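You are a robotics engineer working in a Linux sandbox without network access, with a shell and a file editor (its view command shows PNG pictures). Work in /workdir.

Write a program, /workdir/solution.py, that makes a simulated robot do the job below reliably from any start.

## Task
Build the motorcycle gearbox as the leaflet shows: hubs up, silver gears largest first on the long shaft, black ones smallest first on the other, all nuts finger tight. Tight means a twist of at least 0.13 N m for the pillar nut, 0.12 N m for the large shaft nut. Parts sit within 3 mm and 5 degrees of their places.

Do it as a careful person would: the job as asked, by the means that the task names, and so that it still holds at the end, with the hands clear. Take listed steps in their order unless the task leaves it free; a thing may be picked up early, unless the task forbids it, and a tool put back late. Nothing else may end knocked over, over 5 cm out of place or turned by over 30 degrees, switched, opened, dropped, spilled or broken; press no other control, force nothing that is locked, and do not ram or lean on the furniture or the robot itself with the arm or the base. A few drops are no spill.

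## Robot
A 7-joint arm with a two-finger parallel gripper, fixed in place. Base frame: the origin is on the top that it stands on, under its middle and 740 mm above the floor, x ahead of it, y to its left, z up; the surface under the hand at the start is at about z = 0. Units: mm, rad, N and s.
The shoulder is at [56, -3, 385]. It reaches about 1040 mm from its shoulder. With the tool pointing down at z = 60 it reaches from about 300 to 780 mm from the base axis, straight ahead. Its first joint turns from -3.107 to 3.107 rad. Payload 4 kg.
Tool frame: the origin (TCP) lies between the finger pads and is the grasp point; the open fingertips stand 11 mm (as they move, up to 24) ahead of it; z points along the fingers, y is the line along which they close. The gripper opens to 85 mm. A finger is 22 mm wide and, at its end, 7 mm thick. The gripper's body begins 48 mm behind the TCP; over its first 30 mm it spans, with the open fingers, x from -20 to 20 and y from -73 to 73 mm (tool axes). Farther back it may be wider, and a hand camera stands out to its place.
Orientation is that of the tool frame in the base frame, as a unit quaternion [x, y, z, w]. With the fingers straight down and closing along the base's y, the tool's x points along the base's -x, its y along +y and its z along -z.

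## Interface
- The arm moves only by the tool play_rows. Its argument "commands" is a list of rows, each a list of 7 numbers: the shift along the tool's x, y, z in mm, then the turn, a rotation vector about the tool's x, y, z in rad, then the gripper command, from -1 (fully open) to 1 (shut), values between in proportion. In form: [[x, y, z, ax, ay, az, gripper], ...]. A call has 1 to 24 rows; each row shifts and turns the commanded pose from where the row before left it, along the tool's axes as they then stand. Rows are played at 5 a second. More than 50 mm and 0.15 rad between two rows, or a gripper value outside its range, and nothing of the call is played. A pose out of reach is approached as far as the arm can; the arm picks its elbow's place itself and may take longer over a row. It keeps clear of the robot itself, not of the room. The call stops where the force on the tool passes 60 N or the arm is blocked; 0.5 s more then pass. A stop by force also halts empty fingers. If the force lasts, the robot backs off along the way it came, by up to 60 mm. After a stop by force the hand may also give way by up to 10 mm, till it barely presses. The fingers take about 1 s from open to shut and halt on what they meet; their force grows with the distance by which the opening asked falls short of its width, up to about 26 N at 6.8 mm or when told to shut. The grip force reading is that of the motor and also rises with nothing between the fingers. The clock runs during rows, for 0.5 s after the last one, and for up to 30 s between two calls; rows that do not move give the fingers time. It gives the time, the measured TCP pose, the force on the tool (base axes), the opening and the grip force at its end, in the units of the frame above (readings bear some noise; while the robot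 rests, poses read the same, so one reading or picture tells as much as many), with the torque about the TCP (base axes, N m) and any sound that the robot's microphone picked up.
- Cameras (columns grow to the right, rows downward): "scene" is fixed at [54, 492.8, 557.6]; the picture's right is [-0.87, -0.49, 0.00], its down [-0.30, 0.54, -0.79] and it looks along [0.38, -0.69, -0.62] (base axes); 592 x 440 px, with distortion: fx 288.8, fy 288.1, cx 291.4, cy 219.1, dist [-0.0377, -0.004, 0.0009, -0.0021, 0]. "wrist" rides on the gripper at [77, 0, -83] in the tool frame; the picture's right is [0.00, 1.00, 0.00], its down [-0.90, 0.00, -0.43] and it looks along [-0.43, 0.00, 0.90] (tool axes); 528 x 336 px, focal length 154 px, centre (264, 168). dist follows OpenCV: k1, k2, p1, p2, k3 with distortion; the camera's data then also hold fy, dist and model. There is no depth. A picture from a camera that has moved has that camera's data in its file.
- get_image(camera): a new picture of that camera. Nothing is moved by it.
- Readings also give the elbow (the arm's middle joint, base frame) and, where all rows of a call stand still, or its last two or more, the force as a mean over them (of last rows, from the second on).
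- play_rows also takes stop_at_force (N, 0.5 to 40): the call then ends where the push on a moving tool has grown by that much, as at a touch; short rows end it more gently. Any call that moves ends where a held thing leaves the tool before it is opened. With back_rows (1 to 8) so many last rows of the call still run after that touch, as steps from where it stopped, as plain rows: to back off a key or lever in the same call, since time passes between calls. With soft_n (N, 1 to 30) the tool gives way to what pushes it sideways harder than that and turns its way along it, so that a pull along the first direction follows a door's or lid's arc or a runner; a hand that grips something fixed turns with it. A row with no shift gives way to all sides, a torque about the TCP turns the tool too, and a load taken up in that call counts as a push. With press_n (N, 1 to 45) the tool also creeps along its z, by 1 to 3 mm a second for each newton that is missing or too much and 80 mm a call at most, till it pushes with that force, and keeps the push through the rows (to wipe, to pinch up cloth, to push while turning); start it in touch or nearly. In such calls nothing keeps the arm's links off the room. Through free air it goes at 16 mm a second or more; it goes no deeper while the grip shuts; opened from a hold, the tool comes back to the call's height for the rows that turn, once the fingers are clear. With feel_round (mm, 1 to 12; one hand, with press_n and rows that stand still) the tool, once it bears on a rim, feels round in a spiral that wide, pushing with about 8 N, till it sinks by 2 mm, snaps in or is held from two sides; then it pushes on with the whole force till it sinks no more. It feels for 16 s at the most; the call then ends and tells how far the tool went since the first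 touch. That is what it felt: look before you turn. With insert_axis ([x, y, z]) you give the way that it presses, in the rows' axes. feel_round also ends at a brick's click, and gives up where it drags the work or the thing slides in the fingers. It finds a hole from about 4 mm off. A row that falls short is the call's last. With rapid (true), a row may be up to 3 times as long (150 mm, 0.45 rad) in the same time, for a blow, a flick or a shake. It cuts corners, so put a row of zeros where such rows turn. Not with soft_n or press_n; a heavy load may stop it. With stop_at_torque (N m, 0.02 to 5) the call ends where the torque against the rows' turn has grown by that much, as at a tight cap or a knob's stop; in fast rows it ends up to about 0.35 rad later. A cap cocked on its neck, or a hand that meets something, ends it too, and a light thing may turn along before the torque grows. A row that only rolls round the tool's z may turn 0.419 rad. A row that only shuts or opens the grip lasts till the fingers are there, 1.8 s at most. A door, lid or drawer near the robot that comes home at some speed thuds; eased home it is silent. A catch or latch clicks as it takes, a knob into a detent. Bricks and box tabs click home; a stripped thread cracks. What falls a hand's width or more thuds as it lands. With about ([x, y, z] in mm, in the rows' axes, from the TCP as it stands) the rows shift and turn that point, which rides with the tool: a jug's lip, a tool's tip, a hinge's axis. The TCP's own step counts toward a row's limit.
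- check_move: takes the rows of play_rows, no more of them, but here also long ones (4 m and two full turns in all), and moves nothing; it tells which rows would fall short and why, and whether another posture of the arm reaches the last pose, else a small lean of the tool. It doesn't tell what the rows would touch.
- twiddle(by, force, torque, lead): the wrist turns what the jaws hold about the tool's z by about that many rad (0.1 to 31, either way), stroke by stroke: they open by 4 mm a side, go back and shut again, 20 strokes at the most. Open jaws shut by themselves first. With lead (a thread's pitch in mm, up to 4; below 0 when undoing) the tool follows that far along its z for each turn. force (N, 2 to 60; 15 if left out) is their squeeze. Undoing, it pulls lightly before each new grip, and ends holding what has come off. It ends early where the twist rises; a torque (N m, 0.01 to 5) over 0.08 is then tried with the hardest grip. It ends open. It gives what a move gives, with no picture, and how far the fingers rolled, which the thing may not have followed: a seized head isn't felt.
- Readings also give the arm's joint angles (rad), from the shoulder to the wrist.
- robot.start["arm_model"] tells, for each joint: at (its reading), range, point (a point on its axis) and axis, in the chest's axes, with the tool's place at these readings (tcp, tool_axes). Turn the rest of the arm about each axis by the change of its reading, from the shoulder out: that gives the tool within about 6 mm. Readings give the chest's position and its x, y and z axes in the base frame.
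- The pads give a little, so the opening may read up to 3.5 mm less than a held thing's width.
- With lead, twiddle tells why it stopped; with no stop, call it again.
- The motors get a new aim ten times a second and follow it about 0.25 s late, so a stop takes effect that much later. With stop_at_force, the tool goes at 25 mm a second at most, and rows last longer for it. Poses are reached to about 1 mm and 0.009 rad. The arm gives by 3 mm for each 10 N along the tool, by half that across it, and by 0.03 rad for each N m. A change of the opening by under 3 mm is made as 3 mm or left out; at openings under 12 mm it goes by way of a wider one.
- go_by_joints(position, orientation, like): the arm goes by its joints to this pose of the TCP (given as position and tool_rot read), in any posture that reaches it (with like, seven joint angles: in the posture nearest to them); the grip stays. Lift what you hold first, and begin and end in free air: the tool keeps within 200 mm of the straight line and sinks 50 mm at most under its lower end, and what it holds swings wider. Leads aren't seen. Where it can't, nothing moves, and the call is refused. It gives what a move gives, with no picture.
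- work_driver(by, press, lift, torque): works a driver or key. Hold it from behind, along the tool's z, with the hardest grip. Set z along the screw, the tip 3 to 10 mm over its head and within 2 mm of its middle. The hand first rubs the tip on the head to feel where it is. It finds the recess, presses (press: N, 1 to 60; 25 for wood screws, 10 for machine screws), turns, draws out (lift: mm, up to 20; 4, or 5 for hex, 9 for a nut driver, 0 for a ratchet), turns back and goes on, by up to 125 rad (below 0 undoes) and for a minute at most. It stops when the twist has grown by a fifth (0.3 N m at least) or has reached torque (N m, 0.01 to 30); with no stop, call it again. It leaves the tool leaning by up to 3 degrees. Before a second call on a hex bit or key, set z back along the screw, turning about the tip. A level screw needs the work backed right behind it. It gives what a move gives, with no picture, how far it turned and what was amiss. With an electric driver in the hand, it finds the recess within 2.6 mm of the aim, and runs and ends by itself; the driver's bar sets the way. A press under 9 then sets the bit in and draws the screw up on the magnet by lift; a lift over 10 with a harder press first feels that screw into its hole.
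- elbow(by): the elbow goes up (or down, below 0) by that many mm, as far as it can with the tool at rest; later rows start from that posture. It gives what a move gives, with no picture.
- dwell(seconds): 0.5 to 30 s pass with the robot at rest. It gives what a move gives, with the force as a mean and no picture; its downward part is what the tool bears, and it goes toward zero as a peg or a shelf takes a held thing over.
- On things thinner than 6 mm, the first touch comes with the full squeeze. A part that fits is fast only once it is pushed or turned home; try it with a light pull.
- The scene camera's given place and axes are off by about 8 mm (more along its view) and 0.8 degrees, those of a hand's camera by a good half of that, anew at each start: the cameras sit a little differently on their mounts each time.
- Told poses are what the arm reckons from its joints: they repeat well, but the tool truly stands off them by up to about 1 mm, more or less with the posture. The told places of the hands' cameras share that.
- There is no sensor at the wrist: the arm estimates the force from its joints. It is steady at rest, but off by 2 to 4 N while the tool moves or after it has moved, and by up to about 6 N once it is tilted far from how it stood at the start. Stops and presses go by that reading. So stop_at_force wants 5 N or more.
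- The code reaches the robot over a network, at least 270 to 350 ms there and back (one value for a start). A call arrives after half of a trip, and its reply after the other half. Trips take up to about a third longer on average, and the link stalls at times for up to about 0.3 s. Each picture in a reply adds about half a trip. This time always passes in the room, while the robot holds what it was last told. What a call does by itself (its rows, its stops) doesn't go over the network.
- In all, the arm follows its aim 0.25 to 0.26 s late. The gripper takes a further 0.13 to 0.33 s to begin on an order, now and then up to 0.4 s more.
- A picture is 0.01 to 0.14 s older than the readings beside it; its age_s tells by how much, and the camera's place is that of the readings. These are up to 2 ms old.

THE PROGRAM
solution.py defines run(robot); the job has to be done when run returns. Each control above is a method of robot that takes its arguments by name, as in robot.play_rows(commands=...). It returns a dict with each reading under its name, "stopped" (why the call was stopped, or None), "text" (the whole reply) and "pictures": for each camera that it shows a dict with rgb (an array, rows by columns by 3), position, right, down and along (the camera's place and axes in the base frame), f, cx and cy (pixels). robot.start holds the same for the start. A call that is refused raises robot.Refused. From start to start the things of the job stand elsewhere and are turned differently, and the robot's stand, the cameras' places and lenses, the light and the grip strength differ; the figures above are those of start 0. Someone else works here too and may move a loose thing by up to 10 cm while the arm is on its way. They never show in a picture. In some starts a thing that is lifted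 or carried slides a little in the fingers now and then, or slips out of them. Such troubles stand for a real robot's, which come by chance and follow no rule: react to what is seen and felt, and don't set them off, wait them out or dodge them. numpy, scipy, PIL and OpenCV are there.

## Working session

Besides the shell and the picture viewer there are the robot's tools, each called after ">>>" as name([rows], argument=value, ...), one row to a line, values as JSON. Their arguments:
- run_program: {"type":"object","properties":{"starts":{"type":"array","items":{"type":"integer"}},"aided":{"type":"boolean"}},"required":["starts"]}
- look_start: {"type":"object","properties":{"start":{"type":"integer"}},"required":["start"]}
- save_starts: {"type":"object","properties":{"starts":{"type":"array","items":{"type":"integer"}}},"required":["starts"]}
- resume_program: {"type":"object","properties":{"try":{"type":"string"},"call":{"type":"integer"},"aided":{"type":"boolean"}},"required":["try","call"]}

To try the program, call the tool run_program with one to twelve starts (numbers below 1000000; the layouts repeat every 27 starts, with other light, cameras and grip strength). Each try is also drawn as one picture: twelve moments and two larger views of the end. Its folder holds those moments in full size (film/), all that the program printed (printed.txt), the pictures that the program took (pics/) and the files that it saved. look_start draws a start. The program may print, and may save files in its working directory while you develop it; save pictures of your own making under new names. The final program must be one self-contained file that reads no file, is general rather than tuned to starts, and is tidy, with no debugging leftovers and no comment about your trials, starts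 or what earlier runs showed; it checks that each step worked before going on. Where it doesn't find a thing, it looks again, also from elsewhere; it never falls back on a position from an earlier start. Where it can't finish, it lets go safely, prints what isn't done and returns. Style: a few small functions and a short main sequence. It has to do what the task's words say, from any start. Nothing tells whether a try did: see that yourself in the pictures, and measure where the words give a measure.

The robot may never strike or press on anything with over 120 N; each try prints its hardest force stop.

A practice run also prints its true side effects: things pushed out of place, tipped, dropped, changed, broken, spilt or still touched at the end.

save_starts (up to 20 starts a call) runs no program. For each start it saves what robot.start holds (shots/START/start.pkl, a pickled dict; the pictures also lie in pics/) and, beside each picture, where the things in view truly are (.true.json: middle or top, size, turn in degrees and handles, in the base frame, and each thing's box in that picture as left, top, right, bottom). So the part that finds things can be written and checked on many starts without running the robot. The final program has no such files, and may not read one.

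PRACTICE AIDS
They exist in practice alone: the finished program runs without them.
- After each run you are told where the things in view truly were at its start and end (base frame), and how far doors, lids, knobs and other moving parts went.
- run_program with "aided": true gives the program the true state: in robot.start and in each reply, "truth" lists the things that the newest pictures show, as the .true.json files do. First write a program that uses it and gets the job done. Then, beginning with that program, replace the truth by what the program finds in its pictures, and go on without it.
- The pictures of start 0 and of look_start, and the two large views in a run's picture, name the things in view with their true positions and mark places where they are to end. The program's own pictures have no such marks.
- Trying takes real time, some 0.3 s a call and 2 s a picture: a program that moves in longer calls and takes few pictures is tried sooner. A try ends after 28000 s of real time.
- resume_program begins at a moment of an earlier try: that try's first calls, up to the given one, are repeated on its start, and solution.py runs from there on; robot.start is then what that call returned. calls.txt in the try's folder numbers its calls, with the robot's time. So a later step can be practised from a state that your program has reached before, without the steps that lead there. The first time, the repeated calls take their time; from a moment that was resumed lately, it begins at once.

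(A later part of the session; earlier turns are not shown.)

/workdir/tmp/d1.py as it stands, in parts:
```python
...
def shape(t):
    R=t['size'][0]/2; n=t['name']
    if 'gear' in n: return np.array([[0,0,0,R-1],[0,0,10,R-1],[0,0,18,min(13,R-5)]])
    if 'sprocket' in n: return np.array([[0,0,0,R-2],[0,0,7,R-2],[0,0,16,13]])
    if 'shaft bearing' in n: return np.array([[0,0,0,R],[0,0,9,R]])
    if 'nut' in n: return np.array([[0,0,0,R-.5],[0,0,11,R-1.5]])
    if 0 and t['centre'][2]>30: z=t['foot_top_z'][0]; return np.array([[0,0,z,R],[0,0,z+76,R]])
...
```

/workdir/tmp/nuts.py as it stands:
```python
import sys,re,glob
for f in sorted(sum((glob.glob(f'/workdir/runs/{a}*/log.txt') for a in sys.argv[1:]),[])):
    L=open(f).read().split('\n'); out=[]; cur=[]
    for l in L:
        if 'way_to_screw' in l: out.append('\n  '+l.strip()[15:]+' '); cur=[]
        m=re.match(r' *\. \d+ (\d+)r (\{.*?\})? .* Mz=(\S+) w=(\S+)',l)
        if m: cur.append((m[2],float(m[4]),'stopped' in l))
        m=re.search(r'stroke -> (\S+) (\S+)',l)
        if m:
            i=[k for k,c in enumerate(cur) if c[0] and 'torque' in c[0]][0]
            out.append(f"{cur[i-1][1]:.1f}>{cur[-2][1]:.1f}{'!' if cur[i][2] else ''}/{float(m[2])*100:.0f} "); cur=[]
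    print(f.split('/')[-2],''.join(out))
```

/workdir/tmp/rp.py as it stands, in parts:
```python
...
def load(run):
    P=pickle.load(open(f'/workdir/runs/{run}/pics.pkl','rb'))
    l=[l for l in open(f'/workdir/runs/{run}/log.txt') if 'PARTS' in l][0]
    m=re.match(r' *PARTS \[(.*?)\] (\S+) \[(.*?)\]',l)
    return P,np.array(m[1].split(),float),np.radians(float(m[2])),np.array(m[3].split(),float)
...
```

>>> run_program(starts=[218,231,233,235,236,239,241,242,223,226,228,234])

```text
start 218: the program ran to its end; ended at 504 s after 249 calls; force stops 0; side effects: none; picture: runs/026_start218/film.png
truly, at the start (base frame, mm): largest silver gear middle [482.0, 41.0, 9.0], turned 36.0 degrees; smallest black gear middle [322.0, 496.0, 9.0], turned -139.0 degrees; large silver gear middle [369.0, 277.0, 9.0], turned -11.0 degrees; small black gear middle [134.0, 514.0, 9.0], turned 0.0 degrees; small silver gear middle [270.0, -47.0, 9.0], turned 173.0 degrees; large black gear middle [264.0, 554.0, 9.0], turned -86.0 degrees; smallest silver gear middle [379.0, -39.0, 9.0], turned -66.0 degrees; largest black gear middle [50.0, 428.0, 9.0], turned -125.0 degrees; pillar sleeve middle [260.0, 634.0, 38.0], turned -92.0 degrees; red shaft bearing middle [394.0, 378.0, 5.0], turned 147.0 degrees; pillar sleeve middle [116.0, 572.0, 38.0], turned 175.0 degrees; red shaft bearing middle [208.0, 86.0, 5.0], turned -16.0 degrees; bearing bridge middle [489.0, 655.0, 6.0], turned -79.0 degrees; front sprocket middle [392.0, 147.0, 8.0], turned -150.0 degrees; pillar nut middle [436.0, 294.0, 6.0], turned -67.0 degrees; large shaft nut middle [275.0, -127.0, 6.0], turned -134.0 degrees
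truly, at the end (base frame, mm): largest silver gear middle [250.0, 279.0, 32.0], turned 108.0 degrees; smallest black gear middle [250.0, 321.0, 32.0], turned -122.0 degrees; large silver gear middle [250.0, 279.0, 50.0], turned 8.0 degrees; small black gear middle [250.0, 321.0, 50.0], turned 11.0 degrees; small silver gear middle [250.0, 279.0, 68.0], turned -114.0 degrees; large black gear middle [250.0, 321.0, 68.0], turned -74.0 degrees; smallest silver gear middle [250.0, 279.0, 86.0], turned 4.0 degrees; largest black gear middle [250.0, 321.0, 86.0], turned -152.0 degrees; pillar sleeve middle [250.0, 230.0, 58.0], turned -106.0 degrees; red shaft bearing middle [394.0, 378.0, 5.0], turned 147.0 degrees; pillar sleeve middle [250.0, 370.0, 58.0], turned 145.0 degrees; red shaft bearing middle [208.0, 86.0, 5.0], turned -16.0 degrees; bearing bridge middle [489.0, 655.0, 6.0], turned -79.0 degrees; front sprocket middle [392.0, 147.0, 8.0], turned -150.0 degrees; pillar nut middle [390.0, 484.0, 6.0], turned 114.0 degrees; large shaft nut middle [275.0, -127.0, 6.0], turned -134.0 degrees
Stopped: the bearing bridge is out of reach. Not done: bearing bridge, shaft bearing, shaft bearing, pillar nut, pillar nut, front sprocket, large shaft nut

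start 231: the program ran to its end; ended at 2217 s after 898 calls; force stops 0; side effects: none; picture: runs/026_start231/film.png
truly, at the start (base frame, mm): largest silver gear middle [112.0, -477.0, 9.0], turned 30.0 degrees; large silver gear middle [-20.0, -244.0, 9.0], turned -161.0 degrees; small black gear middle [301.0, 147.0, 9.0], turned -139.0 degrees; small silver gear middle [128.0, -180.0, 9.0], turned 19.0 degrees; large black gear middle [718.0, 260.0, 9.0], turned 158.0 degrees; smallest silver gear middle [260.0, -254.0, 9.0], turned 126.0 degrees; largest black gear middle [576.0, 178.0, 9.0], turned -59.0 degrees; pillar sleeve middle [431.0, 236.0, 38.0], turned 78.0 degrees; red shaft bearing middle [68.0, -283.0, 5.0], turned 114.0 degrees; pillar sleeve middle [609.0, 231.0, 38.0], turned -37.0 degrees; red shaft bearing middle [108.0, -344.0, 5.0], turned 131.0 degrees; bearing bridge middle [385.0, -145.0, 6.0], turned -137.0 degrees; front sprocket middle [187.0, -389.0, 8.0], turned 21.0 degrees; pillar nut middle [392.0, 193.0, 6.0], turned 118.0 degrees; pillar nut middle [270.0, -180.0, 6.0], turned 145.0 degrees; large shaft nut middle [23.0, -396.0, 6.0], turned -126.0 degrees
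truly, at the end (base frame, mm): largest silver gear middle [268.0, -86.0, 32.0], turned 60.0 degrees; smallest black gear middle [298.0, -56.0, 32.0], turned 175.0 degrees; large silver gear middle [268.0, -85.0, 50.0], turned -25.0 degrees; small black gear middle [298.0, -56.0, 50.0], turned -125.0 degrees; small silver gear middle [268.0, -86.0, 68.0], turned 108.0 degrees; large black gear middle [297.0, -56.0, 68.0], turned 92.0 degrees; smallest silver gear middle [268.0, -86.0, 86.0], turned 155.0 degrees; largest black gear middle [297.0, -56.0, 86.0], turned 166.0 degrees; pillar sleeve middle [332.0, -21.0, 58.0], turned 63.0 degrees; red shaft bearing middle [268.0, -86.0, 104.0], turned 166.0 degrees; pillar sleeve middle [233.0, -120.0, 58.0], turned -51.0 degrees; red shaft bearing middle [298.0, -56.0, 104.0], turned -137.0 degrees; bearing bridge middle [282.0, -71.0, 102.0], turned 45.0 degrees; front sprocket middle [187.0, -389.0, 8.0], turned 21.0 degrees; pillar nut middle [233.0, -120.0, 120.0], turned -160.0 degrees; pillar nut middle [266.0, -182.0, 6.0], turned 155.0 degrees
Stopped: the pillar nut is not in sight. Not done: pillar nut, pillar nut, front sprocket, large shaft nut

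start 233: the program ran to its end; ended at 1589 s after 735 calls; force stops 0; side effects: none; picture: runs/026_start233/film.png
truly, at the start (base frame, mm): largest silver gear middle [567.0, -149.0, 9.0], turned 25.0 degrees; smallest black gear middle [210.0, -4.0, 9.0], turned -156.0 degrees; large silver gear middle [567.0, 28.0, 9.0], turned -40.0 degrees; small black gear middle [65.0, 348.0, 9.0], turned -40.0 degrees; small silver gear middle [632.0, -54.0, 9.0], turned -7.0 degrees; large black gear middle [246.0, -68.0, 9.0], turned 125.0 degrees; smallest silver gear middle [515.0, -377.0, 9.0], turned -117.0 degrees; largest black gear middle [360.0, 366.0, 9.0], turned 178.0 degrees; pillar sleeve middle [348.0, 253.0, 38.0], turned -130.0 degrees; red shaft bearing middle [771.0, -311.0, 5.0], turned 7.0 degrees; pillar sleeve middle [120.0, 327.0, 38.0], turned 141.0 degrees; red shaft bearing middle [713.0, -103.0, 5.0], turned 86.0 degrees; bearing bridge middle [401.0, 130.0, 6.0], turned -55.0 degrees; front sprocket middle [506.0, -24.0, 8.0], turned -53.0 degrees; pillar nut middle [286.0, 150.0, 6.0], turned -69.0 degrees; pillar nut middle [642.0, -310.0, 6.0], turned -141.0 degrees
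truly, at the end (base frame, mm): largest silver gear middle [404.0, -50.0, 32.0], turned 27.0 degrees; smallest black gear middle [374.0, -20.0, 32.0], turned -30.0 degrees; large silver gear middle [404.0, -51.0, 50.0], turned 21.0 degrees; small black gear middle [374.0, -21.0, 50.0], turned 149.0 degrees; large black gear middle [374.0, -21.0, 68.0], turned 104.0 degrees; largest black gear middle [374.0, -21.0, 86.0], turned -30.0 degrees; pillar sleeve middle [339.0, 15.0, 58.0], turned -117.0 degrees; red shaft bearing middle [374.0, -20.0, 104.0], turned 4.0 degrees; bearing bridge middle [389.0, -35.0, 102.0], turned -45.0 degrees; front sprocket middle [404.0, -50.0, 117.0], turned -74.0 degrees; pillar nut middle [438.0, -85.0, 113.0], turned -144.0 degrees; pillar nut middle [339.0, 14.0, 113.0], turned -133.0 degrees; large shaft nut middle [404.0, -50.0, 131.0], turned 135.0 degrees; leaflet middle [608.0, 211.0, 133.0], turned -40.0 degrees
The gearbox is built.

start 235: the program ran to its end; ended at 1581 s after 624 calls; force stops 0; side effects: none; picture: runs/026_start235/film.png
truly, at the start (base frame, mm): largest silver gear middle [348.0, -244.0, 9.0], turned -42.0 degrees; smallest black gear middle [472.0, 10.0, 9.0], turned 151.0 degrees; large silver gear middle [204.0, -354.0, 9.0], turned 157.0 degrees; small black gear middle [469.0, 94.0, 9.0], turned 42.0 degrees; small silver gear middle [108.0, -293.0, 9.0], turned -13.0 degrees; large black gear middle [369.0, 216.0, 9.0], turned 97.0 degrees; smallest silver gear middle [31.0, -247.0, 9.0], turned 113.0 degrees; largest black gear middle [666.0, 262.0, 9.0], turned -168.0 degrees; pillar sleeve middle [527.0, -17.0, 50.0], turned 67.0 degrees; red shaft bearing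 middle [342.0, -138.0, 5.0], turned -50.0 degrees; pillar sleeve middle [454.0, 71.0, 10.0], turned 47.0 degrees; red shaft bearing middle [409.0, -107.0, 5.0], turned -158.0 degrees; bearing bridge middle [575.0, 26.0, 6.0], turned 48.0 degrees; front sprocket middle [90.0, -426.0, 8.0], turned -105.0 degrees; pillar nut middle [425.0, 273.0, 6.0], turned 123.0 degrees; pillar nut middle [164.0, -206.0, 6.0], turned -45.0 degrees
truly, at the end (base frame, mm): largest silver gear middle [303.0, -50.0, 32.0], turned 45.0 degrees; large silver gear middle [303.0, -50.0, 50.0], turned -138.0 degrees; small silver gear middle [303.0, -50.0, 68.0], turned 76.0 degrees; pillar sleeve middle [268.0, -85.0, 58.0], turned 82.0 degrees; red shaft bearing middle [333.0, -21.0, 104.0], turned -38.0 degrees; bearing bridge middle [318.0, -35.0, 102.0], turned 45.0 degrees; front sprocket middle [304.0, -50.0, 117.0], turned -67.0 degrees; pillar nut middle [269.0, -85.0, 113.0], turned 160.0 degrees; pillar nut middle [368.0, 14.0, 113.0], turned 9.0 degrees; large shaft nut middle [303.0, -50.0, 131.0], turned 154.0 degrees; leaflet middle [553.0, -279.0, 133.0], turned -140.0 degrees
The gearbox is built.

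start 236: the program ran to its end; ended at 1690 s after 684 calls; force stops 0; side effects: none; picture: runs/026_start236/film.png
truly, at the start (base frame, mm): largest silver gear middle [594.0, -161.0, 9.0], turned 38.0 degrees; smallest black gear middle [169.0, 109.0, 9.0], turned -60.0 degrees; large silver gear middle [695.0, -368.0, 9.0], turned 132.0 degrees; small black gear middle [153.0, 472.0, 9.0], turned -12.0 degrees; small silver gear middle [499.0, 107.0, 9.0], turned 117.0 degrees; large black gear middle [328.0, 289.0, 9.0], turned -42.0 degrees; smallest silver gear middle [455.0, -337.0, 9.0], turned 54.0 degrees; largest black gear middle [53.0, 267.0, 9.0], turned 131.0 degrees; pillar sleeve middle [262.0, 380.0, 38.0], turned -135.0 degrees; red shaft bearing middle [803.0, -207.0, 5.0], turned 142.0 degrees; pillar sleeve middle [348.0, 263.0, 10.0], turned -67.0 degrees; red shaft bearing middle [707.0, -259.0, 5.0], turned 162.0 degrees; bearing bridge middle [296.0, 192.0, 6.0], turned 113.0 degrees; front sprocket middle [817.0, -12.0, 8.0], turned 172.0 degrees; pillar nut middle [226.0, -12.0, 6.0], turned 26.0 degrees; pillar nut middle [503.0, -2.0, 6.0], turned -112.0 degrees
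truly, at the end (base frame, mm): largest silver gear middle [404.0, -50.0, 32.0], turned -95.0 degrees; large silver gear middle [404.0, -50.0, 50.0], turned 150.0 degrees; small silver gear middle [404.0, -50.0, 68.0], turned 133.0 degrees; red shaft bearing middle [374.0, -20.0, 104.0], turned -161.0 degrees; pillar sleeve middle [339.0, 14.0, 58.0], turned -61.0 degrees; bearing bridge middle [389.0, -36.0, 102.0], turned -45.0 degrees; front sprocket middle [404.0, -50.0, 117.0], turned -75.0 degrees; pillar nut middle [339.0, 14.0, 113.0], turned 36.0 degrees; pillar nut middle [438.0, -85.0, 113.0], turned -122.0 degrees; large shaft nut middle [404.0, -50.0, 131.0], turned -27.0 degrees; leaflet middle [608.0, 240.0, 133.0], turned -44.0 degrees
The gearbox is built.

start 239: the program ran to its end; ended at 1395 s after 573 calls; force stops 0; side effects: none; picture: runs/026_start239/film.png
truly, at the start (base frame, mm): largest silver gear middle [294.0, -123.0, 9.0], turned 169.0 degrees; smallest black gear middle [689.0, 383.0, 9.0], turned 38.0 degrees; large silver gear middle [452.0, -37.0, 9.0], turned 151.0 degrees; small black gear middle [422.0, 273.0, 9.0], turned 20.0 degrees; small silver gear middle [701.0, 102.0, 9.0], turned 168.0 degrees; large black gear middle [645.0, 165.0, 9.0], turned -49.0 degrees; smallest silver gear middle [387.0, -202.0, 9.0], turned -143.0 degrees; largest black gear middle [642.0, 331.0, 9.0], turned -98.0 degrees; pillar sleeve middle [742.0, 260.0, 10.0], turned -128.0 degrees; red shaft bearing middle [582.0, 66.0, 5.0], turned -119.0 degrees; pillar sleeve middle [754.0, 423.0, 38.0], turned 44.0 degrees; red shaft bearing middle [290.0, 70.0, 5.0], turned 94.0 degrees; bearing bridge middle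 [789.0, 208.0, 6.0], turned 49.0 degrees; front sprocket middle [552.0, -55.0, 8.0], turned -130.0 degrees; pillar nut middle [701.0, 451.0, 6.0], turned 108.0 degrees; pillar nut middle [512.0, 10.0, 6.0], turned 110.0 degrees
truly, at the end (base frame, mm): largest silver gear middle [515.0, 162.0, 32.0], turned -144.0 degrees; large silver gear middle [515.0, 162.0, 50.0], turned 173.0 degrees; small silver gear middle [515.0, 162.0, 68.0], turned -177.0 degrees; pillar sleeve middle [480.0, 127.0, 58.0], turned 29.0 degrees; red shaft bearing middle [545.0, 192.0, 104.0], turned 89.0 degrees; bearing bridge middle [530.0, 177.0, 102.0], turned 45.0 degrees; front sprocket middle [516.0, 162.0, 117.0], turned 173.0 degrees; pillar nut middle [580.0, 227.0, 113.0], turned 101.0 degrees; pillar nut middle [481.0, 127.0, 113.0], turned 111.0 degrees; large shaft nut middle [515.0, 162.0, 131.0], turned 72.0 degrees; leaflet middle [724.0, -113.0, 133.0], turned -131.0 degrees
The gearbox is built.

start 241: the program ran to its end; ended at 593 s after 217 calls; force stops 0; side effects: gb gear20 is still touched; picture: runs/026_start241/film.png
truly, at the start (base frame, mm): largest silver gear middle [577.0, 47.0, 9.0], turned 98.0 degrees; smallest black gear middle [-158.0, 551.0, 9.0], turned 59.0 degrees; large silver gear middle [207.0, 42.0, 9.0], turned 168.0 degrees; small black gear middle [-4.0, 491.0, 9.0], turned 5.0 degrees; small silver gear middle [350.0, 179.0, 9.0], turned 149.0 degrees; large black gear middle [223.0, 315.0, 9.0], turned -21.0 degrees; smallest silver gear middle [318.0, -38.0, 9.0], turned 116.0 degrees; largest black gear middle [-108.0, 426.0, 9.0], turned -114.0 degrees; pillar sleeve middle [-161.0, 363.0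, 38.0], turned 118.0 degrees; red shaft bearing middle [309.0, 270.0, 5.0], turned -22.0 degrees; pillar sleeve middle [64.0, 576.0, 38.0], turned 96.0 degrees; red shaft bearing middle [513.0, -19.0, 5.0], turned 159.0 degrees; bearing bridge middle [99.0, 386.0, 6.0], turned -153.0 degrees; front sprocket middle [525.0, 224.0, 8.0], turned -142.0 degrees; pillar nut middle [-121.0, 604.0, 6.0], turned 91.0 degrees; pillar nut middle [439.0, 91.0, 6.0], turned -168.0 degrees
truly, at the end (base frame, mm): largest silver gear middle [156.0, 197.0, 32.0], turned 101.0 degrees; large silver gear middle [156.0, 197.0, 50.0], turned 147.0 degrees; small black gear middle [127.0, 227.0, 50.0], turned -56.0 degrees; small silver gear middle [156.0, 197.0, 68.0], turned -138.0 degrees; large black gear middle [127.0, 227.0, 108.0], turned -46.0 degrees; smallest silver gear middle [318.0, -38.0, 9.0], turned 116.0 degrees; largest black gear middle [-108.0, 426.0, 9.0], turned -114.0 degrees; pillar sleeve middle [-161.0, 363.0, 38.0], turned 118.0 degrees; red shaft bearing middle [309.0, 270.0, 5.0], turned -22.0 degrees; pillar sleeve middle [64.0, 576.0, 38.0], turned 96.0 degrees; red shaft bearing middle [513.0, -19.0, 5.0], turned 159.0 degrees; bearing bridge middle [99.0, 386.0, 6.0], turned -153.0 degrees; front sprocket middle [525.0, 224.0, 8.0], turned -142.0 degrees; pillar nut middle [-121.0, 604.0, 6.0], turned 91.0 degrees; pillar nut middle [439.0, 91.0, 6.0], turned -168.0 degrees; large shaft nut middle [426.0, 162.0, 6.0], turned -150.0 degrees
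Stopped: the large black gear does not go down to its seat. Not done: large black gear, smallest silver gear, largest black gear, pillar sleeve, pillar sleeve, bearing bridge, shaft bearing, shaft bearing, pillar nut, pillar nut, front sprocket, large shaft nut

start 242: the program ran to its end; ended at 916 s after 373 calls; force stops 0; side effects: none; picture: runs/026_start242/film.png
truly, at the start (base frame, mm): largest silver gear middle [660.0, 185.0, 9.0], turned -8.0 degrees; smallest black gear middle [163.0, 326.0, 9.0], turned 117.0 degrees; large silver gear middle [666.0, -85.0, 9.0], turned 165.0 degrees; small black gear middle [263.0, -142.0, 9.0], turned -165.0 degrees; small silver gear middle [728.0, 29.0, 9.0], turned -40.0 degrees; large black gear middle [488.0, 147.0, 9.0], turned -158.0 degrees; smallest silver gear middle [493.0, 235.0, 9.0], turned -88.0 degrees; largest black gear middle [554.0, -85.0, 9.0], turned 9.0 degrees; pillar sleeve middle [341.0, 6.0, 38.0], turned -179.0 degrees; red shaft bearing middle [761.0, -96.0, 5.0], turned -127.0 degrees; pillar sleeve middle [238.0, 51.0, 38.0], turned 85.0 degrees; red shaft bearing middle [752.0, 247.0, 5.0], turned -53.0 degrees; bearing bridge middle [339.0, 187.0, 6.0], turned -8.0 degrees; front sprocket middle [861.0, 282.0, 8.0], turned -80.0 degrees; pillar nut middle [108.0, 228.0, 6.0], turned -65.0 degrees; pillar nut middle [821.0, 29.0, 6.0], turned 148.0 degrees
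truly, at the end (base frame, mm): largest silver gear middle [521.0, 50.0, 32.0], turned 73.0 degrees; smallest black gear middle [479.0, 50.0, 32.0], turned 165.0 degrees; large silver gear middle [521.0, 50.0, 50.0], turned 164.0 degrees; small black gear middle [479.0, 50.0, 50.0], turned -27.0 degrees; small silver gear middle [521.0, 50.0, 68.0], turned -41.0 degrees; large black gear middle [479.0, 50.0, 68.0], turned 179.0 degrees; smallest silver gear middle [521.0, 50.0, 86.0], turned -101.0 degrees; largest black gear middle [479.0, 50.0, 86.0], turned 25.0 degrees; pillar sleeve middle [569.0, 50.0, 58.0], turned -179.0 degrees; red shaft bearing middle [521.0, 50.0, 104.0], turned -113.0 degrees; pillar sleeve middle [430.0, 50.0, 58.0], turned 70.0 degrees; red shaft bearing middle [479.0, 50.0, 104.0], turned -80.0 degrees; bearing bridge middle [500.0, 50.0, 102.0], turned 0.0 degrees; front sprocket middle [861.0, 282.0, 8.0], turned -80.0 degrees; pillar nut middle [108.0, 228.0, 6.0], turned -65.0 degrees; pillar nut middle [821.0, 29.0, 6.0], turned 148.0 degrees
Stopped: the fingers missed the pillar nut. Not done: pillar nut, pillar nut, front sprocket, large shaft nut

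start 223: the program ran to its end; ended at 1586 s after 646 calls; force stops 0; side effects: none; picture: runs/026_start223/film.png
truly, at the start (base frame, mm): largest silver gear middle [307.0, -245.0, 9.0], turned -16.0 degrees; smallest black gear middle [284.0, 82.0, 9.0], turned 152.0 degrees; large silver gear middle [149.0, -154.0, 9.0], turned 48.0 degrees; small black gear middle [386.0, -87.0, 9.0], turned 65.0 degrees; small silver gear middle [352.0, -165.0, 9.0], turned -124.0 degrees; large black gear middle [335.0, 173.0, 9.0], turned 131.0 degrees; smallest silver gear middle [179.0, -299.0, 9.0], turned -84.0 degrees; largest black gear middle [554.0, 122.0, 9.0], turned 55.0 degrees; pillar sleeve middle [682.0, 29.0, 9.0], turned 73.0 degrees; red shaft bearing middle [456.0, -118.0, 5.0], turned -108.0 degrees; pillar sleeve middle [357.0, 115.0, 38.0], turned 49.0 degrees; red shaft bearing middle [59.0, -251.0, 5.0], turned -9.0 degrees; bearing bridge middle [579.0, 2.0, 6.0], turned -131.0 degrees; front sprocket middle [228.0, -392.0, 8.0], turned -44.0 degrees; pillar nut middle [433.0, 79.0, 6.0], turned 50.0 degrees; pillar nut middle [102.0, -446.0, 6.0], turned 79.0 degrees
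truly, at the end (base frame, mm): largest silver gear middle [304.0, -50.0, 32.0], turned 24.0 degrees; large silver gear middle [303.0, -50.0, 50.0], turned 132.0 degrees; small black gear middle [333.0, -21.0, 50.0], turned 139.0 degrees; small silver gear middle [303.0, -50.0, 68.0], turned -90.0 degrees; large black gear middle [333.0, -20.0, 68.0], turned 92.0 degrees; largest black gear middle [333.0, -20.0, 86.0], turned 59.0 degrees; pillar sleeve middle [368.0, 14.0, 58.0], turned 60.0 degrees; pillar sleeve middle [269.0, -85.0, 58.0], turned 52.0 degrees; red shaft bearing middle [333.0, -21.0, 104.0], turned 90.0 degrees; bearing bridge middle [318.0, -36.0, 102.0], turned -135.0 degrees; front sprocket middle [303.0, -50.0, 117.0], turned 17.0 degrees; pillar nut middle [269.0, -85.0, 113.0], turned 94.0 degrees; pillar nut middle [368.0, 14.0, 113.0], turned 130.0 degrees; large shaft nut middle [303.0, -50.0, 131.0], turned -166.0 degrees; leaflet middle [553.0, -275.0, 133.0], turned -133.0 degrees
The gearbox is built.

start 226: the program ran to its end; ended at 1768 s after 765 calls; force stops 0; side effects: none; picture: runs/026_start226/film.png
truly, at the start (base frame, mm): largest silver gear middle [180.0, -224.0, 9.0], turned -133.0 degrees; smallest black gear middle [348.0, 139.0, 9.0], turned 65.0 degrees; large silver gear middle [308.0, -32.0, 9.0], turned 102.0 degrees; small black gear middle [534.0, 461.0, 9.0], turned 88.0 degrees; small silver gear middle [433.0, 144.0, 9.0], turned -108.0 degrees; large black gear middle [84.0, 482.0, 9.0], turned -90.0 degrees; smallest silver gear middle [403.0, -314.0, 9.0], turned 22.0 degrees; largest black gear middle [230.0, 524.0, 9.0], turned -132.0 degrees; pillar sleeve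 middle [421.0, 421.0, 50.0], turned 98.0 degrees; red shaft bearing middle [436.0, 2.0, 5.0], turned -124.0 degrees; pillar sleeve middle [485.0, 417.0, 10.0], turned 77.0 degrees; red shaft bearing middle [410.0, -113.0, 5.0], turned -79.0 degrees; bearing bridge middle [377.0, 369.0, 6.0], turned -137.0 degrees; front sprocket middle [316.0, -161.0, 8.0], turned -55.0 degrees; pillar nut middle [392.0, 222.0, 6.0], turned 172.0 degrees; large shaft nut middle [339.0, -289.0, 6.0], turned 131.0 degrees
truly, at the end (base frame, mm): largest silver gear middle [250.0, 129.0, 32.0], turned -20.0 degrees; pillar sleeve middle [250.0, 220.0, 58.0], turned -144.0 degrees; red shaft bearing middle [250.0, 171.0, 104.0], turned 0.0 degrees; bearing bridge middle [250.0, 150.0, 102.0], turned 90.0 degrees; front sprocket middle [250.0, 129.0, 117.0], turned -62.0 degrees; pillar nut middle [250.0, 80.0, 113.0], turned 1.0 degrees; pillar nut middle [250.0, 220.0, 113.0], turned 31.0 degrees; large shaft nut middle [250.0, 129.0, 131.0], turned -73.0 degrees; leaflet middle [590.0, 42.0, 133.0], turned -90.0 degrees
The gearbox is built.

start 228: the program ran to its end; ended at 2976 s after 1369 calls; force stops 0; side effects: none; picture: runs/026_start228/film.png
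truly, at the start (base frame, mm): largest silver gear middle [389.0, 410.0, 9.0], turned 31.0 degrees; smallest black gear middle [-75.0, 341.0, 9.0], turned -164.0 degrees; large silver gear middle [776.0, 203.0, 9.0], turned -72.0 degrees; small black gear middle [57.0, 434.0, 9.0], turned -177.0 degrees; small silver gear middle [378.0, 104.0, 9.0], turned -110.0 degrees; large black gear middle [221.0, 232.0, 9.0], turned 163.0 degrees; smallest silver gear middle [851.0, 227.0, 9.0], turned 69.0 degrees; largest black gear middle [182.0, 93.0, 9.0], turned -78.0 degrees; pillar sleeve middle [292.0, 365.0, 38.0], turned 29.0 degrees; red shaft bearing middle [567.0, 321.0, 5.0], turned -26.0 degrees; pillar sleeve middle [134.0, 247.0, 9.0], turned -6.0 degrees; red shaft bearing middle [651.0, 395.0, 5.0], turned -76.0 degrees; bearing bridge middle [179.0, 314.0, 6.0], turned 2.0 degrees; front sprocket middle [686.0, 473.0, 8.0], turned -86.0 degrees; pillar nut middle [266.0, 411.0, 6.0], turned 24.0 degrees; pillar nut middle [740.0, 268.0, 6.0], turned 141.0 degrees
truly, at the end (base frame, mm): largest silver gear middle [421.0, 250.0, 32.0], turned 164.0 degrees; large silver gear middle [421.0, 250.0, 50.0], turned -59.0 degrees; small silver gear middle [421.0, 250.0, 68.0], turned -104.0 degrees; large black gear middle [379.0, 250.0, 68.0], turned 120.0 degrees; largest black gear middle [379.0, 250.0, 86.0], turned -121.0 degrees; pillar sleeve middle [470.0, 250.0, 58.0], turned 0.0 degrees; red shaft bearing middle [421.0, 250.0, 104.0], turned -21.0 degrees; pillar sleeve middle [330.0, 250.0, 58.0], turned -49.0 degrees; red shaft bearing middle [379.0, 250.0, 104.0], turned -55.0 degrees; bearing bridge middle [400.0, 250.0, 102.0], turned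 0.0 degrees; front sprocket middle [686.0, 473.0, 8.0], turned -86.0 degrees; pillar nut middle [470.0, 250.0, 113.0], turned -25.0 degrees; pillar nut middle [330.0, 250.0, 118.0], turned 110.0 degrees; large shaft nut middle [566.0, 403.0, 6.0], turned -42.0 degrees
Stopped: the pillar nut is not in sight. Not done: pillar nut, front sprocket, large shaft nut

start 234: the program ran to its end; ended at 1878 s after 736 calls; force stops 0; side effects: none; picture: runs/026_start234/film.png
truly, at the start (base frame, mm): largest silver gear middle [217.0, -241.0, 9.0], turned -173.0 degrees; smallest black gear middle [539.0, 54.0, 9.0], turned 54.0 degrees; large silver gear middle [230.0, -97.0, 9.0], turned 31.0 degrees; small black gear middle [425.0, 336.0, 9.0], turned 165.0 degrees; small silver gear middle [288.0, -19.0, 9.0], turned -125.0 degrees; large black gear middle [620.0, 23.0, 9.0], turned 29.0 degrees; smallest silver gear middle [372.0, -44.0, 9.0], turned 8.0 degrees; largest black gear middle [369.0, 292.0, 9.0], turned -50.0 degrees; pillar sleeve middle [925.0, 335.0, 9.0], turned 42.0 degrees; red shaft bearing middle [488.0, -57.0, 5.0], turned 123.0 degrees; pillar sleeve middle [713.0, 88.0, 38.0], turned 126.0 degrees; red shaft bearing middle [584.0, -38.0, 5.0], turned -85.0 degrees; bearing bridge middle [595.0, 321.0, 6.0], turned -48.0 degrees; front sprocket middle [454.0, -266.0, 8.0], turned -61.0 degrees; pillar nut middle [328.0, 132.0, 6.0], turned 83.0 degrees; pillar nut middle [517.0, -106.0, 6.0], turned -60.0 degrees
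truly, at the end (base frame, mm): largest silver gear middle [445.0, 91.0, 32.0], turned 76.0 degrees; large silver gear middle [445.0, 91.0, 50.0], turned 84.0 degrees; small silver gear middle [445.0, 91.0, 68.0], turned 31.0 degrees; red shaft bearing middle [474.0, 121.0, 104.0], turned 137.0 degrees; pillar sleeve middle [410.0, 56.0, 58.0], turned 83.0 degrees; bearing bridge middle [460.0, 107.0, 102.0], turned 45.0 degrees; front sprocket middle [445.0, 91.0, 117.0], turned 90.0 degrees; pillar nut middle [509.0, 156.0, 113.0], turned 59.0 degrees; pillar nut middle [410.0, 57.0, 113.0], turned -152.0 degrees; large shaft nut middle [445.0, 91.0, 131.0], turned 125.0 degrees; leaflet middle [711.0, -119.0, 133.0], turned -137.0 degrees
The gearbox is built.
```

```bash
cd /workdir/runs; echo == 218; grep -A6 "fit bearing bridge" 026_start218/log.txt | cut -c1-140 | head -8; echo == 231; awk '/^ fit pillar nut/{c++} c==1' 026_start231/log.txt | cut -c1-200 | grep -v "1r  p" | head -40; grep -E "TROUBLE" 026_start231/log.txt | uniq -c; python ../tmp/nuts.py 026_start231 026_start228
```

```text
== 218
 fit bearing bridge@0 [call 222 t=470 pic 45]
   look_at [491.2 653.3   0. ] 266.00 0 [call 222 t=470 pic 45]
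    travel [461.6 608.5 315.9] h57l15 [call 222 t=470 pic 45]
  find -> <bearing bridge [491.2 653.3   0. ] y-79 s48 n9>
  plan -> (gap -44.4 h101 l22 z0.0) (gap 14.8 h450 l22 z96.0)
  plan_shift -> bearing bridge (gap -32.0 h74 l58 z0.0) [500. -16.   0.]
  TROUBLE the bearing bridge is out of reach
--
== 231
 fit pillar nut@70 [call 279 t=731 pic 53]
   look_at [390.2 190.6   0. ] 191.00 0 [call 279 t=731 pic 53]
    travel [323.5 152.1 108. ] h30l0 [call 279 t=731 pic 53]
  find -> <pillar nut [390.4 191.    0. ] y13 s147 n19>
  plan -> (gap 38.9 h28 l8 z0.0) (gap 5.0 h465 l8 z115.0)
  take <pillar nut [390.4 191.    0. ] y13 s147 n19> pillar nut (gap 38.9 h28 l8 z0.0) [call 282 t=736 pic 54]
   travel [379.7 185.3 117.4] h28l8 [call 283 t=738 pic 54]
   . 286 2r  p=[385.4 188.2  67.5] F=[-0.5  0.9 -1. ] Mz=-0.04 w=28.8 q3=0.0 
   . 287 1r {'stop_at_force': 7} p=[390.1 190.7  27.6] F=[-0.2  1.2  1.3] Mz=-0.01 w=28.8 q3=0.0 
   . 289 2r  p=[390.7 190.9 108. ] F=[ 0.4  0.8 -1.6] Mz=-0.01 w=16.8 q3=0.0 
  put_on pillar nut@70 [-4.3 -0.  28. ] (gap 5.0 h465 l8 z115.0) [call 289 t=746 pic 55]
   travel [ 231.1 -120.9  193.3] h105l8 [call 289 t=746 pic 55]
    . 293 2r {'stop_at_force': 7} p=[ 231.  -120.9  150.7] F=[-1.6 -0.2  1.6] Mz=-0.11 w=16.8 q3=-0.1 stopped in row 2: the force on the tool changed by as much as was asked; the commanded pose now li
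    . 294 2r {'feel_round': 4} p=[ 233.3 -121.7  143.1] F=[ 0.  -0.1  1.3] Mz=0.08 w=16.8 q3=-0.1 the tool went since the first touch: [2.5, -0.9, -7.5] stopped in row 2: it sank and bears again, or i
    . 295 1r {'stop_at_force': 7} p=[ 233.3 -121.7  143.1] F=[0.1 0.1 1.6] Mz=0.08 w=16.8 q3=-0.1 stopped in row 1: the force on the tool changed by as much as was asked; the commanded pose now lies o
   lower -> 114.80
   press_home -> 0
  screw pillar nut@70 [call 296 t=770 pic 55]
   way_to_screw -> (gap 2.5 h0 l-15 z1.0)
   withdraw  [call 296 t=770 pic 55]
    . 297 2r  p=[ 233.5 -121.9  195.6] F=[-1.  -0.8 -0.8] Mz=-0.09 w=29.1 q3=-0.1 
   travel [ 230.7 -121.2  182. ] h-0l-15 [call 297 t=772 pic 55]
   . 299 2r {'stop_at_force': 7} p=[ 230.  -121.1  136.8] F=[-1.8 -0.6  1.5] Mz=0.0 w=29.1 q3=0.1 
    . 301 8r {'stop_at_torque': 0.25} p=[ 231.4 -117.5  136.7] F=[0.8 4.9 0.6] Mz=-0.08 w=19.5 q3=0.1 
   stroke -> 1.04 0.01
   . 303 9r  p=[ 230.3 -124.5  136.8] F=[-0.4  2.   0.2] Mz=0.03 w=28.8 q3=0.0 
    . 305 8r {'stop_at_torque': 0.25} p=[ 230.6 -117.   136.9] F=[ 1.7 11.1  1.8] Mz=0.03 w=19.5 q3=0.1 
   stroke -> 1.05 0.04
   . 307 9r  p=[ 231.3 -124.5  136.7] F=[-1.   3.2  1.9] Mz=0.04 w=29.1 q3=0.1 
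    . 309 8r {'stop_at_torque': 0.25} p=[ 231.  -117.5  136.6] F=[ 2.1 12.3  2.3] Mz=-0.03 w=19.5 q3=0.1 
   stroke -> 1.05 0.04
   . 311 9r  p=[ 232.1 -125.1  136.8] F=[0.1 5.5 2.8] Mz=0.03 w=29.7 q3=0.1 
    . 313 8r {'stop_at_torque': 0.25} p=[ 232.2 -119.4  136.9] F=[ 5.2 15.4  1.6] Mz=0.02 w=19.5 q3=0.1 
   stroke -> 1.05 0.10
   . 315 9r  p=[ 233.4 -125.2  136.8] F=[2.5 7.5 1. ] Mz=0.02 w=30.0 q3=0.1 
    . 317 8r {'stop_at_torque': 0.25} p=[ 232.  -118.4  136.7] F=[ 4.5 16.5  1. ] Mz=-0.07 w=19.5 q3=0.1 
   stroke -> 1.05 0.04
   . 319 9r  p=[ 232.9 -125.6  136.7] F=[ 1.9  8.9 -0.2] Mz=0.02 w=30.0 q3=0.1 
    . 321 8r {'stop_at_torque': 0.25} p=[ 232.3 -119.9  136.5] F=[ 8.7 20.3  1.6] Mz=0.02 w=19.5 q3=0.1 
   stroke -> 1.05 0.04
      1    TROUBLE the fingers missed the shaft bearing
      1     TROUBLE the pillar nut is not on its post
      1    TROUBLE the pillar nut does not go on
      1    TROUBLE the pillar nut is not in sight
      1    TROUBLE the pillar nut does not go on
      8    TROUBLE the pillar nut is not in sight
026_start228 
   (gap 2.5 h75 l0 z3.1) 19.9>19.7/2 21.1>21.1/-4 19.7>19.7/-0 19.7>19.7/-3 20.4>19.7/4 16.8>16.8/-2 19.7>19.7/0 18.5>16.8/-2 19.7>19.7/5 19.2>17.3/-0 21.1>21.1/3 16.8>16.8/-0 16.8>16.8/1 16.8>17.3/1 19.2>16.8!/2 16.8>16.8/3 19.2>16.8/3 16.8>17.3!/31 18.0>17.3!/29 
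   (gap 2.5 h90 l0 z3.1) 19.7>19.7/0 19.7>19.7/1 21.1>20.9/3 19.7>19.7/-7 19.2>19.7/-3 19.7>19.7/-2 
026_start231 
   (gap 2.5 h0 l-15 z1.0) 20.1>19.5/1 19.5>19.5/4 19.5>19.5/4 19.5>19.5/10 20.1>19.5/4 19.5>19.5/4 20.1>19.5/3 20.1>19.5/7 18.9>17.1/-6 
```

```bash
cd /workdir/runs; echo == 241; awk '/^ fit large black/{c++} c>=1' 026_start241/log.txt | cut -c1-250 | head -64; echo == 242;  awk '/^ fit pillar nut/{c++} c==1' 026_start242/log.txt | cut -c1-200 | head -20; grep TROUBLE 026_start242/log.txt | uniq -c
```

```text
== 241
 fit large black gear@-21 [call 140 t=380 pic 32]
   look_at [223.2 316.1   0. ] 209.00 0 [call 140 t=380 pic 32]
    travel [187.9 247.7 126. ] h63l0 [call 140 t=380 pic 32]
  find -> <large black gear [223.8 316.    0. ] y-1 s198 n20>
  plan -> (gap 14.8 h119 l-8 z0.0) (gap 5.5 h450 l-8 z89.0)
  take <large black gear [223.8 316.    0. ] y-1 s198 n20> large black gear (gap 14.8 h119 l-8 z0.0) [call 143 t=384 pic 33]
   . 144 1r  p=[188.1 247.5 126.4] F=[ 0.8  0.4 -0.4] Mz=-0.02 w=39.2 q3=-0.0 
   travel [217.9 326.7 125.2] h119l-8 [call 144 t=390 pic 33]
   . 147 2r  p=[220.7 319.7  75.3] F=[ 0.2 -1.3 -1.2] Mz=0.09 w=39.2 q3=0.0 
   . 148 1r {'stop_at_force': 7} p=[223.5 315.7  36. ] F=[-0.9 -1.4  0.8] Mz=-0.19 w=39.2 q3=0.0 
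   . 149 1r  p=[223.3 316.   36.1] F=[-0.5 -1.3  1.4] Mz=-0.19 w=25.6 q3=0.0 
   . 150 2r  p=[223.6 315.2 116.8] F=[ 1.6  0.  -2.5] Mz=-0.2 w=25.6 q3=-0.0 
  put_on large black gear@-21 [ 5.4 -0.  35.7] (gap 5.5 h450 l-8 z89.0) [call 150 t=401 pic 34]
   travel [127.2 227.4 201.1] h90l-8 [call 150 t=401 pic 34]
    . 152 2r {'stop_at_force': 7} p=[127.2 228.2 135. ] F=[-0.1  1.  -2.8] Mz=0.08 w=25.2 q3=-0.0 stopped in row 2: the force on the tool changed by as much as was asked; the commanded pose now lies on the row's line, as far along as the tool got
    . 153 2r {'feel_round': 4} p=[126.9 227.9 134.4] F=[ 0.9 -1.9  0.7] Mz=-0.02 w=25.2 q3=0.0 the tool went since the first touch: [-0.6, -0.2, 0.1] stopped in row 2: it sank and bears again, or is held from two sides; the commanded pose is now the 
    . 154 1r {'stop_at_force': 7} p=[126.9 227.9 134.3] F=[ 0.1 -1.1 -0.1] Mz=-0.03 w=25.2 q3=0.0 stopped in row 1: the force on the tool changed by as much as was asked; the commanded pose now lies on the row's line, as far along as the tool got
    . 155 2r {'feel_round': 4} p=[126.7 227.9 134.3] F=[ 2.4  0.1 -1.7] Mz=-0.01 w=25.2 q3=0.0 the tool went since the first touch: [-0.3, 0.0, 0.0] stopped in row 2: it sank and bears again, or is held from two sides; the commanded pose is now the m
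    . 156 1r {'stop_at_force': 7} p=[126.7 227.9 134.3] F=[ 1.7  0.4 -2. ] Mz=0.0 w=25.2 q3=0.0 stopped in row 1: the force on the tool changed by as much as was asked; the commanded pose now lies on the row's line, as far along as the tool got
    . 157 2r {'feel_round': 7} p=[127.3 227.9 134.3] F=[ 0.4 -0.6  0. ] Mz=0.06 w=25.2 q3=-0.0 the tool went since the first touch: [0.6, 0.0, 0.0] stopped in row 2: it sank and bears again, or is held from two sides; the commanded pose is now the me
    . 158 1r {'stop_at_force': 7} p=[127.3 227.9 134.3] F=[ 0.6 -0.5  0. ] Mz=0.05 w=25.2 q3=-0.0 stopped in row 1: the force on the tool changed by as much as was asked; the commanded pose now lies on the row's line, as far along as the tool got
    . 159 2r {'feel_round': 7} p=[126.8 227.8 134.3] F=[-0.4 -0.7 -0.2] Mz=0.01 w=25.2 q3=0.0 the tool went since the first touch: [-0.5, -0.1, 0.0] stopped in row 2: it sank and bears again, or is held from two sides; the commanded pose is now the m
    . 160 1r {'stop_at_force': 7} p=[126.8 227.9 134.4] F=[-1.1 -0.9  0.3] Mz=0.02 w=25.2 q3=0.0 stopped in row 1: the force on the tool changed by as much as was asked; the commanded pose now lies on the row's line, as far along as the tool got
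   lower -> 98.31
   . 161 1r  p=[126.8 227.9 134.3] F=[-0.9 -0.3 -0.4] Mz=0.0 w=35.6 q3=0.0 
    . 162 1r  p=[126.6 227.6 149.9] F=[ 0.1 -1.7 -2.6] Mz=-0.13 w=35.6 q3=-0.0 
    . 163 1r  p=[126.6 227.7 149.6] F=[ 0.1 -1.7 -2.6] Mz=-0.11 w=19.6 q3=-0.0 
    . 164 2r {'stop_at_force': 12} p=[126.4 228.3 142.3] F=[-0.2  0.4  1.3] Mz=-0.17 w=19.6 q3=-0.0 out of reach, approached as far as the arm can: row 1 (row 1: the arm would meet the robot's body; short by 4.0 mm and 0.0 rad) stopped in row 1: the 
    . 165 1r  p=[126.  227.6 157.6] F=[ 1.4  1.6 -2.7] Mz=-0.18 w=19.6 q3=-0.0 
    . 166 1r  p=[126.1 227.4 157.2] F=[ 1.4  1.5 -2.8] Mz=-0.18 w=19.6 q3=-0.0 
    . 167 2r {'stop_at_force': 25} p=[125.2 228.2 141.8] F=[ 1.2 -0.8  1.1] Mz=-0.04 w=19.6 q3=-0.0 stopped in row 1: the force on the tool changed by as much as was asked; the commanded pose now lies on the row's line, as far along as the tool got
   press_home -> 39.50
   regrip large black gear@-21 [ 5.4 -0.  35.7] 98.50 [call 167 t=447 pic 34]
    . 168 1r  p=[126.7 227.7 141.6] F=[2.4 0.7 1. ] Mz=0.03 w=35.6 q3=-0.0 
    . 169 1r {'stop_at_force': 7} p=[128.2 226.2 134.1] F=[-0.9  0.9  0.8] Mz=-0.11 w=35.6 q3=0.0 
    . 170 1r  p=[126.8 226.3 135.1] F=[-3.  -0.8  0.5] Mz=-0.13 w=25.2 q3=-0.0 
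    . 171 1r {'stop_at_force': 7} p=[126.6 226.4 135.1] F=[ 0.  -0.2 -0.1] Mz=-0.17 w=25.2 q3=-0.0 stopped in row 1: the force on the tool changed by as much as was asked; the commanded pose now lies on the row's line, as far along as the tool got
    . 172 2r {'feel_round': 4} p=[126.4 226.3 134.8] F=[0.4 1.1 0.3] Mz=-0.13 w=25.2 q3=0.0 the tool went since the first touch: [-0.7, -0.2, 0.1] stopped in row 2: it sank and bears again, or is held from two sides; the commanded pose is now the mea
    . 173 1r {'stop_at_force': 7} p=[126.4 226.3 134.7] F=[ 0.5  1.3 -0.2] Mz=-0.11 w=25.2 q3=0.0 stopped in row 1: the force on the tool changed by as much as was asked; the commanded pose now lies on the row's line, as far along as the tool got
    . 174 2r {'feel_round': 4} p=[127.4 226.8 134.4] F=[-1.7 -8.4  9.6] Mz=-0.13 w=25.2 q3=-0.0 the tool went since the first touch: [1.1, 0.4, -0.6]
    . 175 1r {'stop_at_force': 7} p=[127.3 226.9 134.5] F=[0.  0.9 0. ] Mz=-0.11 w=25.2 q3=-0.1 stopped in row 1: the force on the tool changed by as much as was asked; the commanded pose now lies on the row's line, as far along as the tool got
    . 176 2r {'feel_round': 7} p=[127.6 227.1 134.2] F=[3.4 2.3 6.9] Mz=-0.05 w=25.2 q3=-0.1 the tool went since the first touch: [0.3, 0.2, -0.2]
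    . 177 1r {'stop_at_force': 7} p=[127.5 227.  134.3] F=[ 1.2  3.8 -1.1] Mz=-0.09 w=25.2 q3=-0.1 out of reach, approached as far as the arm can: row 1 (row 1: the arm would meet the robot's body; short by 5.0 mm and 0.0 rad) stopped in row 1: the f
    . 178 2r {'feel_round': 7} p=[128.  226.8 134.2] F=[-8.4  3.7  3.6] Mz=0.14 w=25.2 q3=-0.1 the tool went since the first touch: [0.6, -0.1, -0.1]
    . 179 1r {'stop_at_force': 7} p=[127.9 226.7 134.2] F=[-3.6  3.4 -2. ] Mz=0.01 w=25.2 q3=-0.1 out of reach, approached as far as the arm can: row 1 (row 1: the arm would meet the robot's body; short by 5.0 mm and 0.0 rad) stopped in row 1: the fo
   lower -> 98.12
   . 180 1r  p=[127.9 226.6 134.2] F=[ 0.2  1.5 -2.4] Mz=0.01 w=35.6 q3=-0.1 
    . 181 1r  p=[130.5 226.2 149.3] F=[-0.8  1.8 -1.3] Mz=-0.1 w=35.6 q3=-0.1 
    . 182 1r  p=[130.5 226.2 149.2] F=[-0.9  1.8 -1.2] Mz=-0.1 w=19.6 q3=-0.1 
    . 183 2r {'stop_at_force': 12} p=[130.4 227.  142.4] F=[2.  1.7 2.1] Mz=-0.03 w=19.6 q3=-0.1 out of reach, approached as far as the arm can: row 1 (row 1: the arm would meet the robot's body; short by 4.0 mm and 0.0 rad) stopped in row 1: the for
    . 184 1r  p=[130.1 225.7 157.9] F=[-0.2 -0.2 -2.6] Mz=-0.13 w=19.6 q3=-0.1 
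    . 185 1r  p=[130.3 225.8 157.6] F=[-0.9 -0.4 -2.5] Mz=-0.12 w=19.6 q3=-0.1 
    . 186 2r {'stop_at_force': 25} p=[130.7 228.  142.3] F=[0.7 0.4 2.9] Mz=0.0 w=20.0 q3=-0.1 stopped in row 1: the force on the tool changed by as much as was asked; the commanded pose now lies on the row's line, as far along as the tool got
   press_home -> 40.00
   regrip large black gear@-21 [ 5.4 -0.  35.7] 99.00 [call 186 t=526 pic 34]
    . 187 1r  p=[130.9 226.5 141.8] F=[ 0.6  0.8 -0.4] Mz=0.06 w=35.6 q3=-0.1 
    . 188 1r {'stop_at_force': 7} p=[127.7 225.2 134.9] F=[ 0.5  0.3 -1.3] Mz=-0.03 w=35.6 q3=-0.1 
    . 189 1r  p=[127.7 225.4 135.1] F=[-0.5 -0.1 -0.5] Mz=-0.02 w=25.2 q3=-0.1 
    . 190 1r {'stop_at_force': 7} p=[127.7 225.4 134.9] F=[ 0.1 -0.3 -0.6] Mz=-0.02 w=25.2 q3=-0.1 stopped in row 1: the force on the tool changed by as much as was asked; the commanded pose now lies on the row's line, as far along as the tool got
    . 191 2r {'feel_round': 4} p=[127.3 225.3 134.8] F=[ 0.  -0.4  0.1] Mz=0.06 w=25.2 q3=-0.1 the tool went since the first touch: [-0.6, 0.1, -0.2] stopped in row 2: it sank and bears again, or is held from two sides; the commanded pose is now the 
    . 192 1r {'stop_at_force': 7} p=[127.3 225.3 134.8] F=[ 0.2 -0.6 -0.3] Mz=0.06 w=25.2 q3=-0.1 stopped in row 1: the force on the tool changed by as much as was asked; the commanded pose now lies on the row's line, as far along as the tool got
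    . 193 2r {'feel_round': 4} p=[126.9 225.3 134.9] F=[-0.7 -0.8 -1.1] Mz=0.05 w=25.2 q3=-0.0 the tool went since the first touch: [-0.4, 0.0, 0.1] stopped in row 2: it sank and bears again, or is held from two sides; the commanded pose is now the m
    . 194 1r {'stop_at_force': 7} p=[126.9 225.3 135. ] F=[-1.3 -0.6 -1. ] Mz=0.03 w=25.2 q3=-0.0 stopped in row 1: the force on the tool changed by as much as was asked; the commanded pose now lies on the row's line, as far along as the tool got
    . 195 2r {'feel_round': 7} p=[126.8 225.9 134.7] F=[13.4 -6.4  8.3] Mz=-0.22 w=25.2 q3=-0.1 the tool went since the first touch: [0.0, 0.6, -0.1]
== 242
 fit pillar nut@70 [call 266 t=609 pic 47]
   look_at [108.9 228.7   0. ] 191.00 0 [call 266 t=609 pic 47]
    travel [182.1 252.4 108. ] h-162l-0 [call 266 t=609 pic 47]
  find -> <pillar nut [108.3 228.2   0. ] y-40 s135 n16>
  plan -> (gap -4.0 h80 l-8 z0.0) (gap 5.0 h0 l-8 z115.0)
  take <pillar nut [108.3 228.2   0. ] y-40 s135 n16> pillar nut (gap -4.0 h80 l-8 z0.0) [call 269 t=619 pic 48]
   . 270 1r  p=[182.  252.4 108. ] F=[ 1.8  1.1 -0.4] Mz=-0.02 w=28.9 q3=-0.0 
   travel [110.3 240.2 117.4] h80l-8 [call 270 t=623 pic 48]
   . 275 2r  p=[109.3 232.2  67.9] F=[ 1.7  0.5 -1.6] Mz=0.0 w=28.5 q3=0.0 
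   . 276 1r {'stop_at_force': 7} p=[109.  229.9  51.2] F=[ 2.3  0.1 -1.1] Mz=0.02 w=28.5 q3=0.0 out of reach, approached as far as the arm can: row 1 (row 1: the arm would meet the robot's body; short
   TROUBLE the fingers missed the pillar nut
 withdraw  [call 276 t=637 pic 49]
  . 277 4r  p=[108.8 230.   71.6] F=[ 1.5  0.2 -2. ] Mz=-0.08 w=28.9 q3=0.0 out of reach, approached as far as the arm can: row 1 (row 1: the arm would meet the robot's body; short by 15.0 mm and 0.0 
     12    TROUBLE the fingers missed the pillar nut
```

```bash
cd /workdir; python - <<'E'
from PIL import Image
import pickle,glob,cv2,numpy as np
a=sorted(glob.glob('runs/026_start241/film/*'));print(a[-3:])
P=pickle.load(open('runs/026_start242/pics.pkl','rb'))
ims=[np.array(Image.open(a[-1]).convert('RGB')),np.array(Image.open(sorted(glob.glob('runs/026_start242/film/*'))[-1]).convert('RGB')),P[47]['rgb'],P[48]['rgb']]
print([i.shape for i in ims])
ims=[cv2.resize(i,(700,int(700*i.shape[0]/i.shape[1]))) for i in ims]
Image.fromarray(np.vstack([np.hstack(ims[:2]),np.hstack(ims[2:])])).save('tmp/m.png')
E
grep -h "robot's body" runs/0*/log.txt | wc -l; grep -c "robot's body" runs/02[2-6]*/log.txt | grep -v ":0"
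```

```text
['runs/026_start241/film/09_407s.png', 'runs/026_start241/film/10_478s.png', 'runs/026_start241/film/11_593s.png']
[(400, 640, 3), (400, 640, 3), (336, 528, 3), (336, 528, 3)]
54
runs/022_start156/log.txt:7
runs/024_start164/log.txt:4
runs/025_start203/log.txt:1
runs/026_start228/log.txt:1
runs/026_start241/log.txt:15
runs/026_start242/log.txt:25
```

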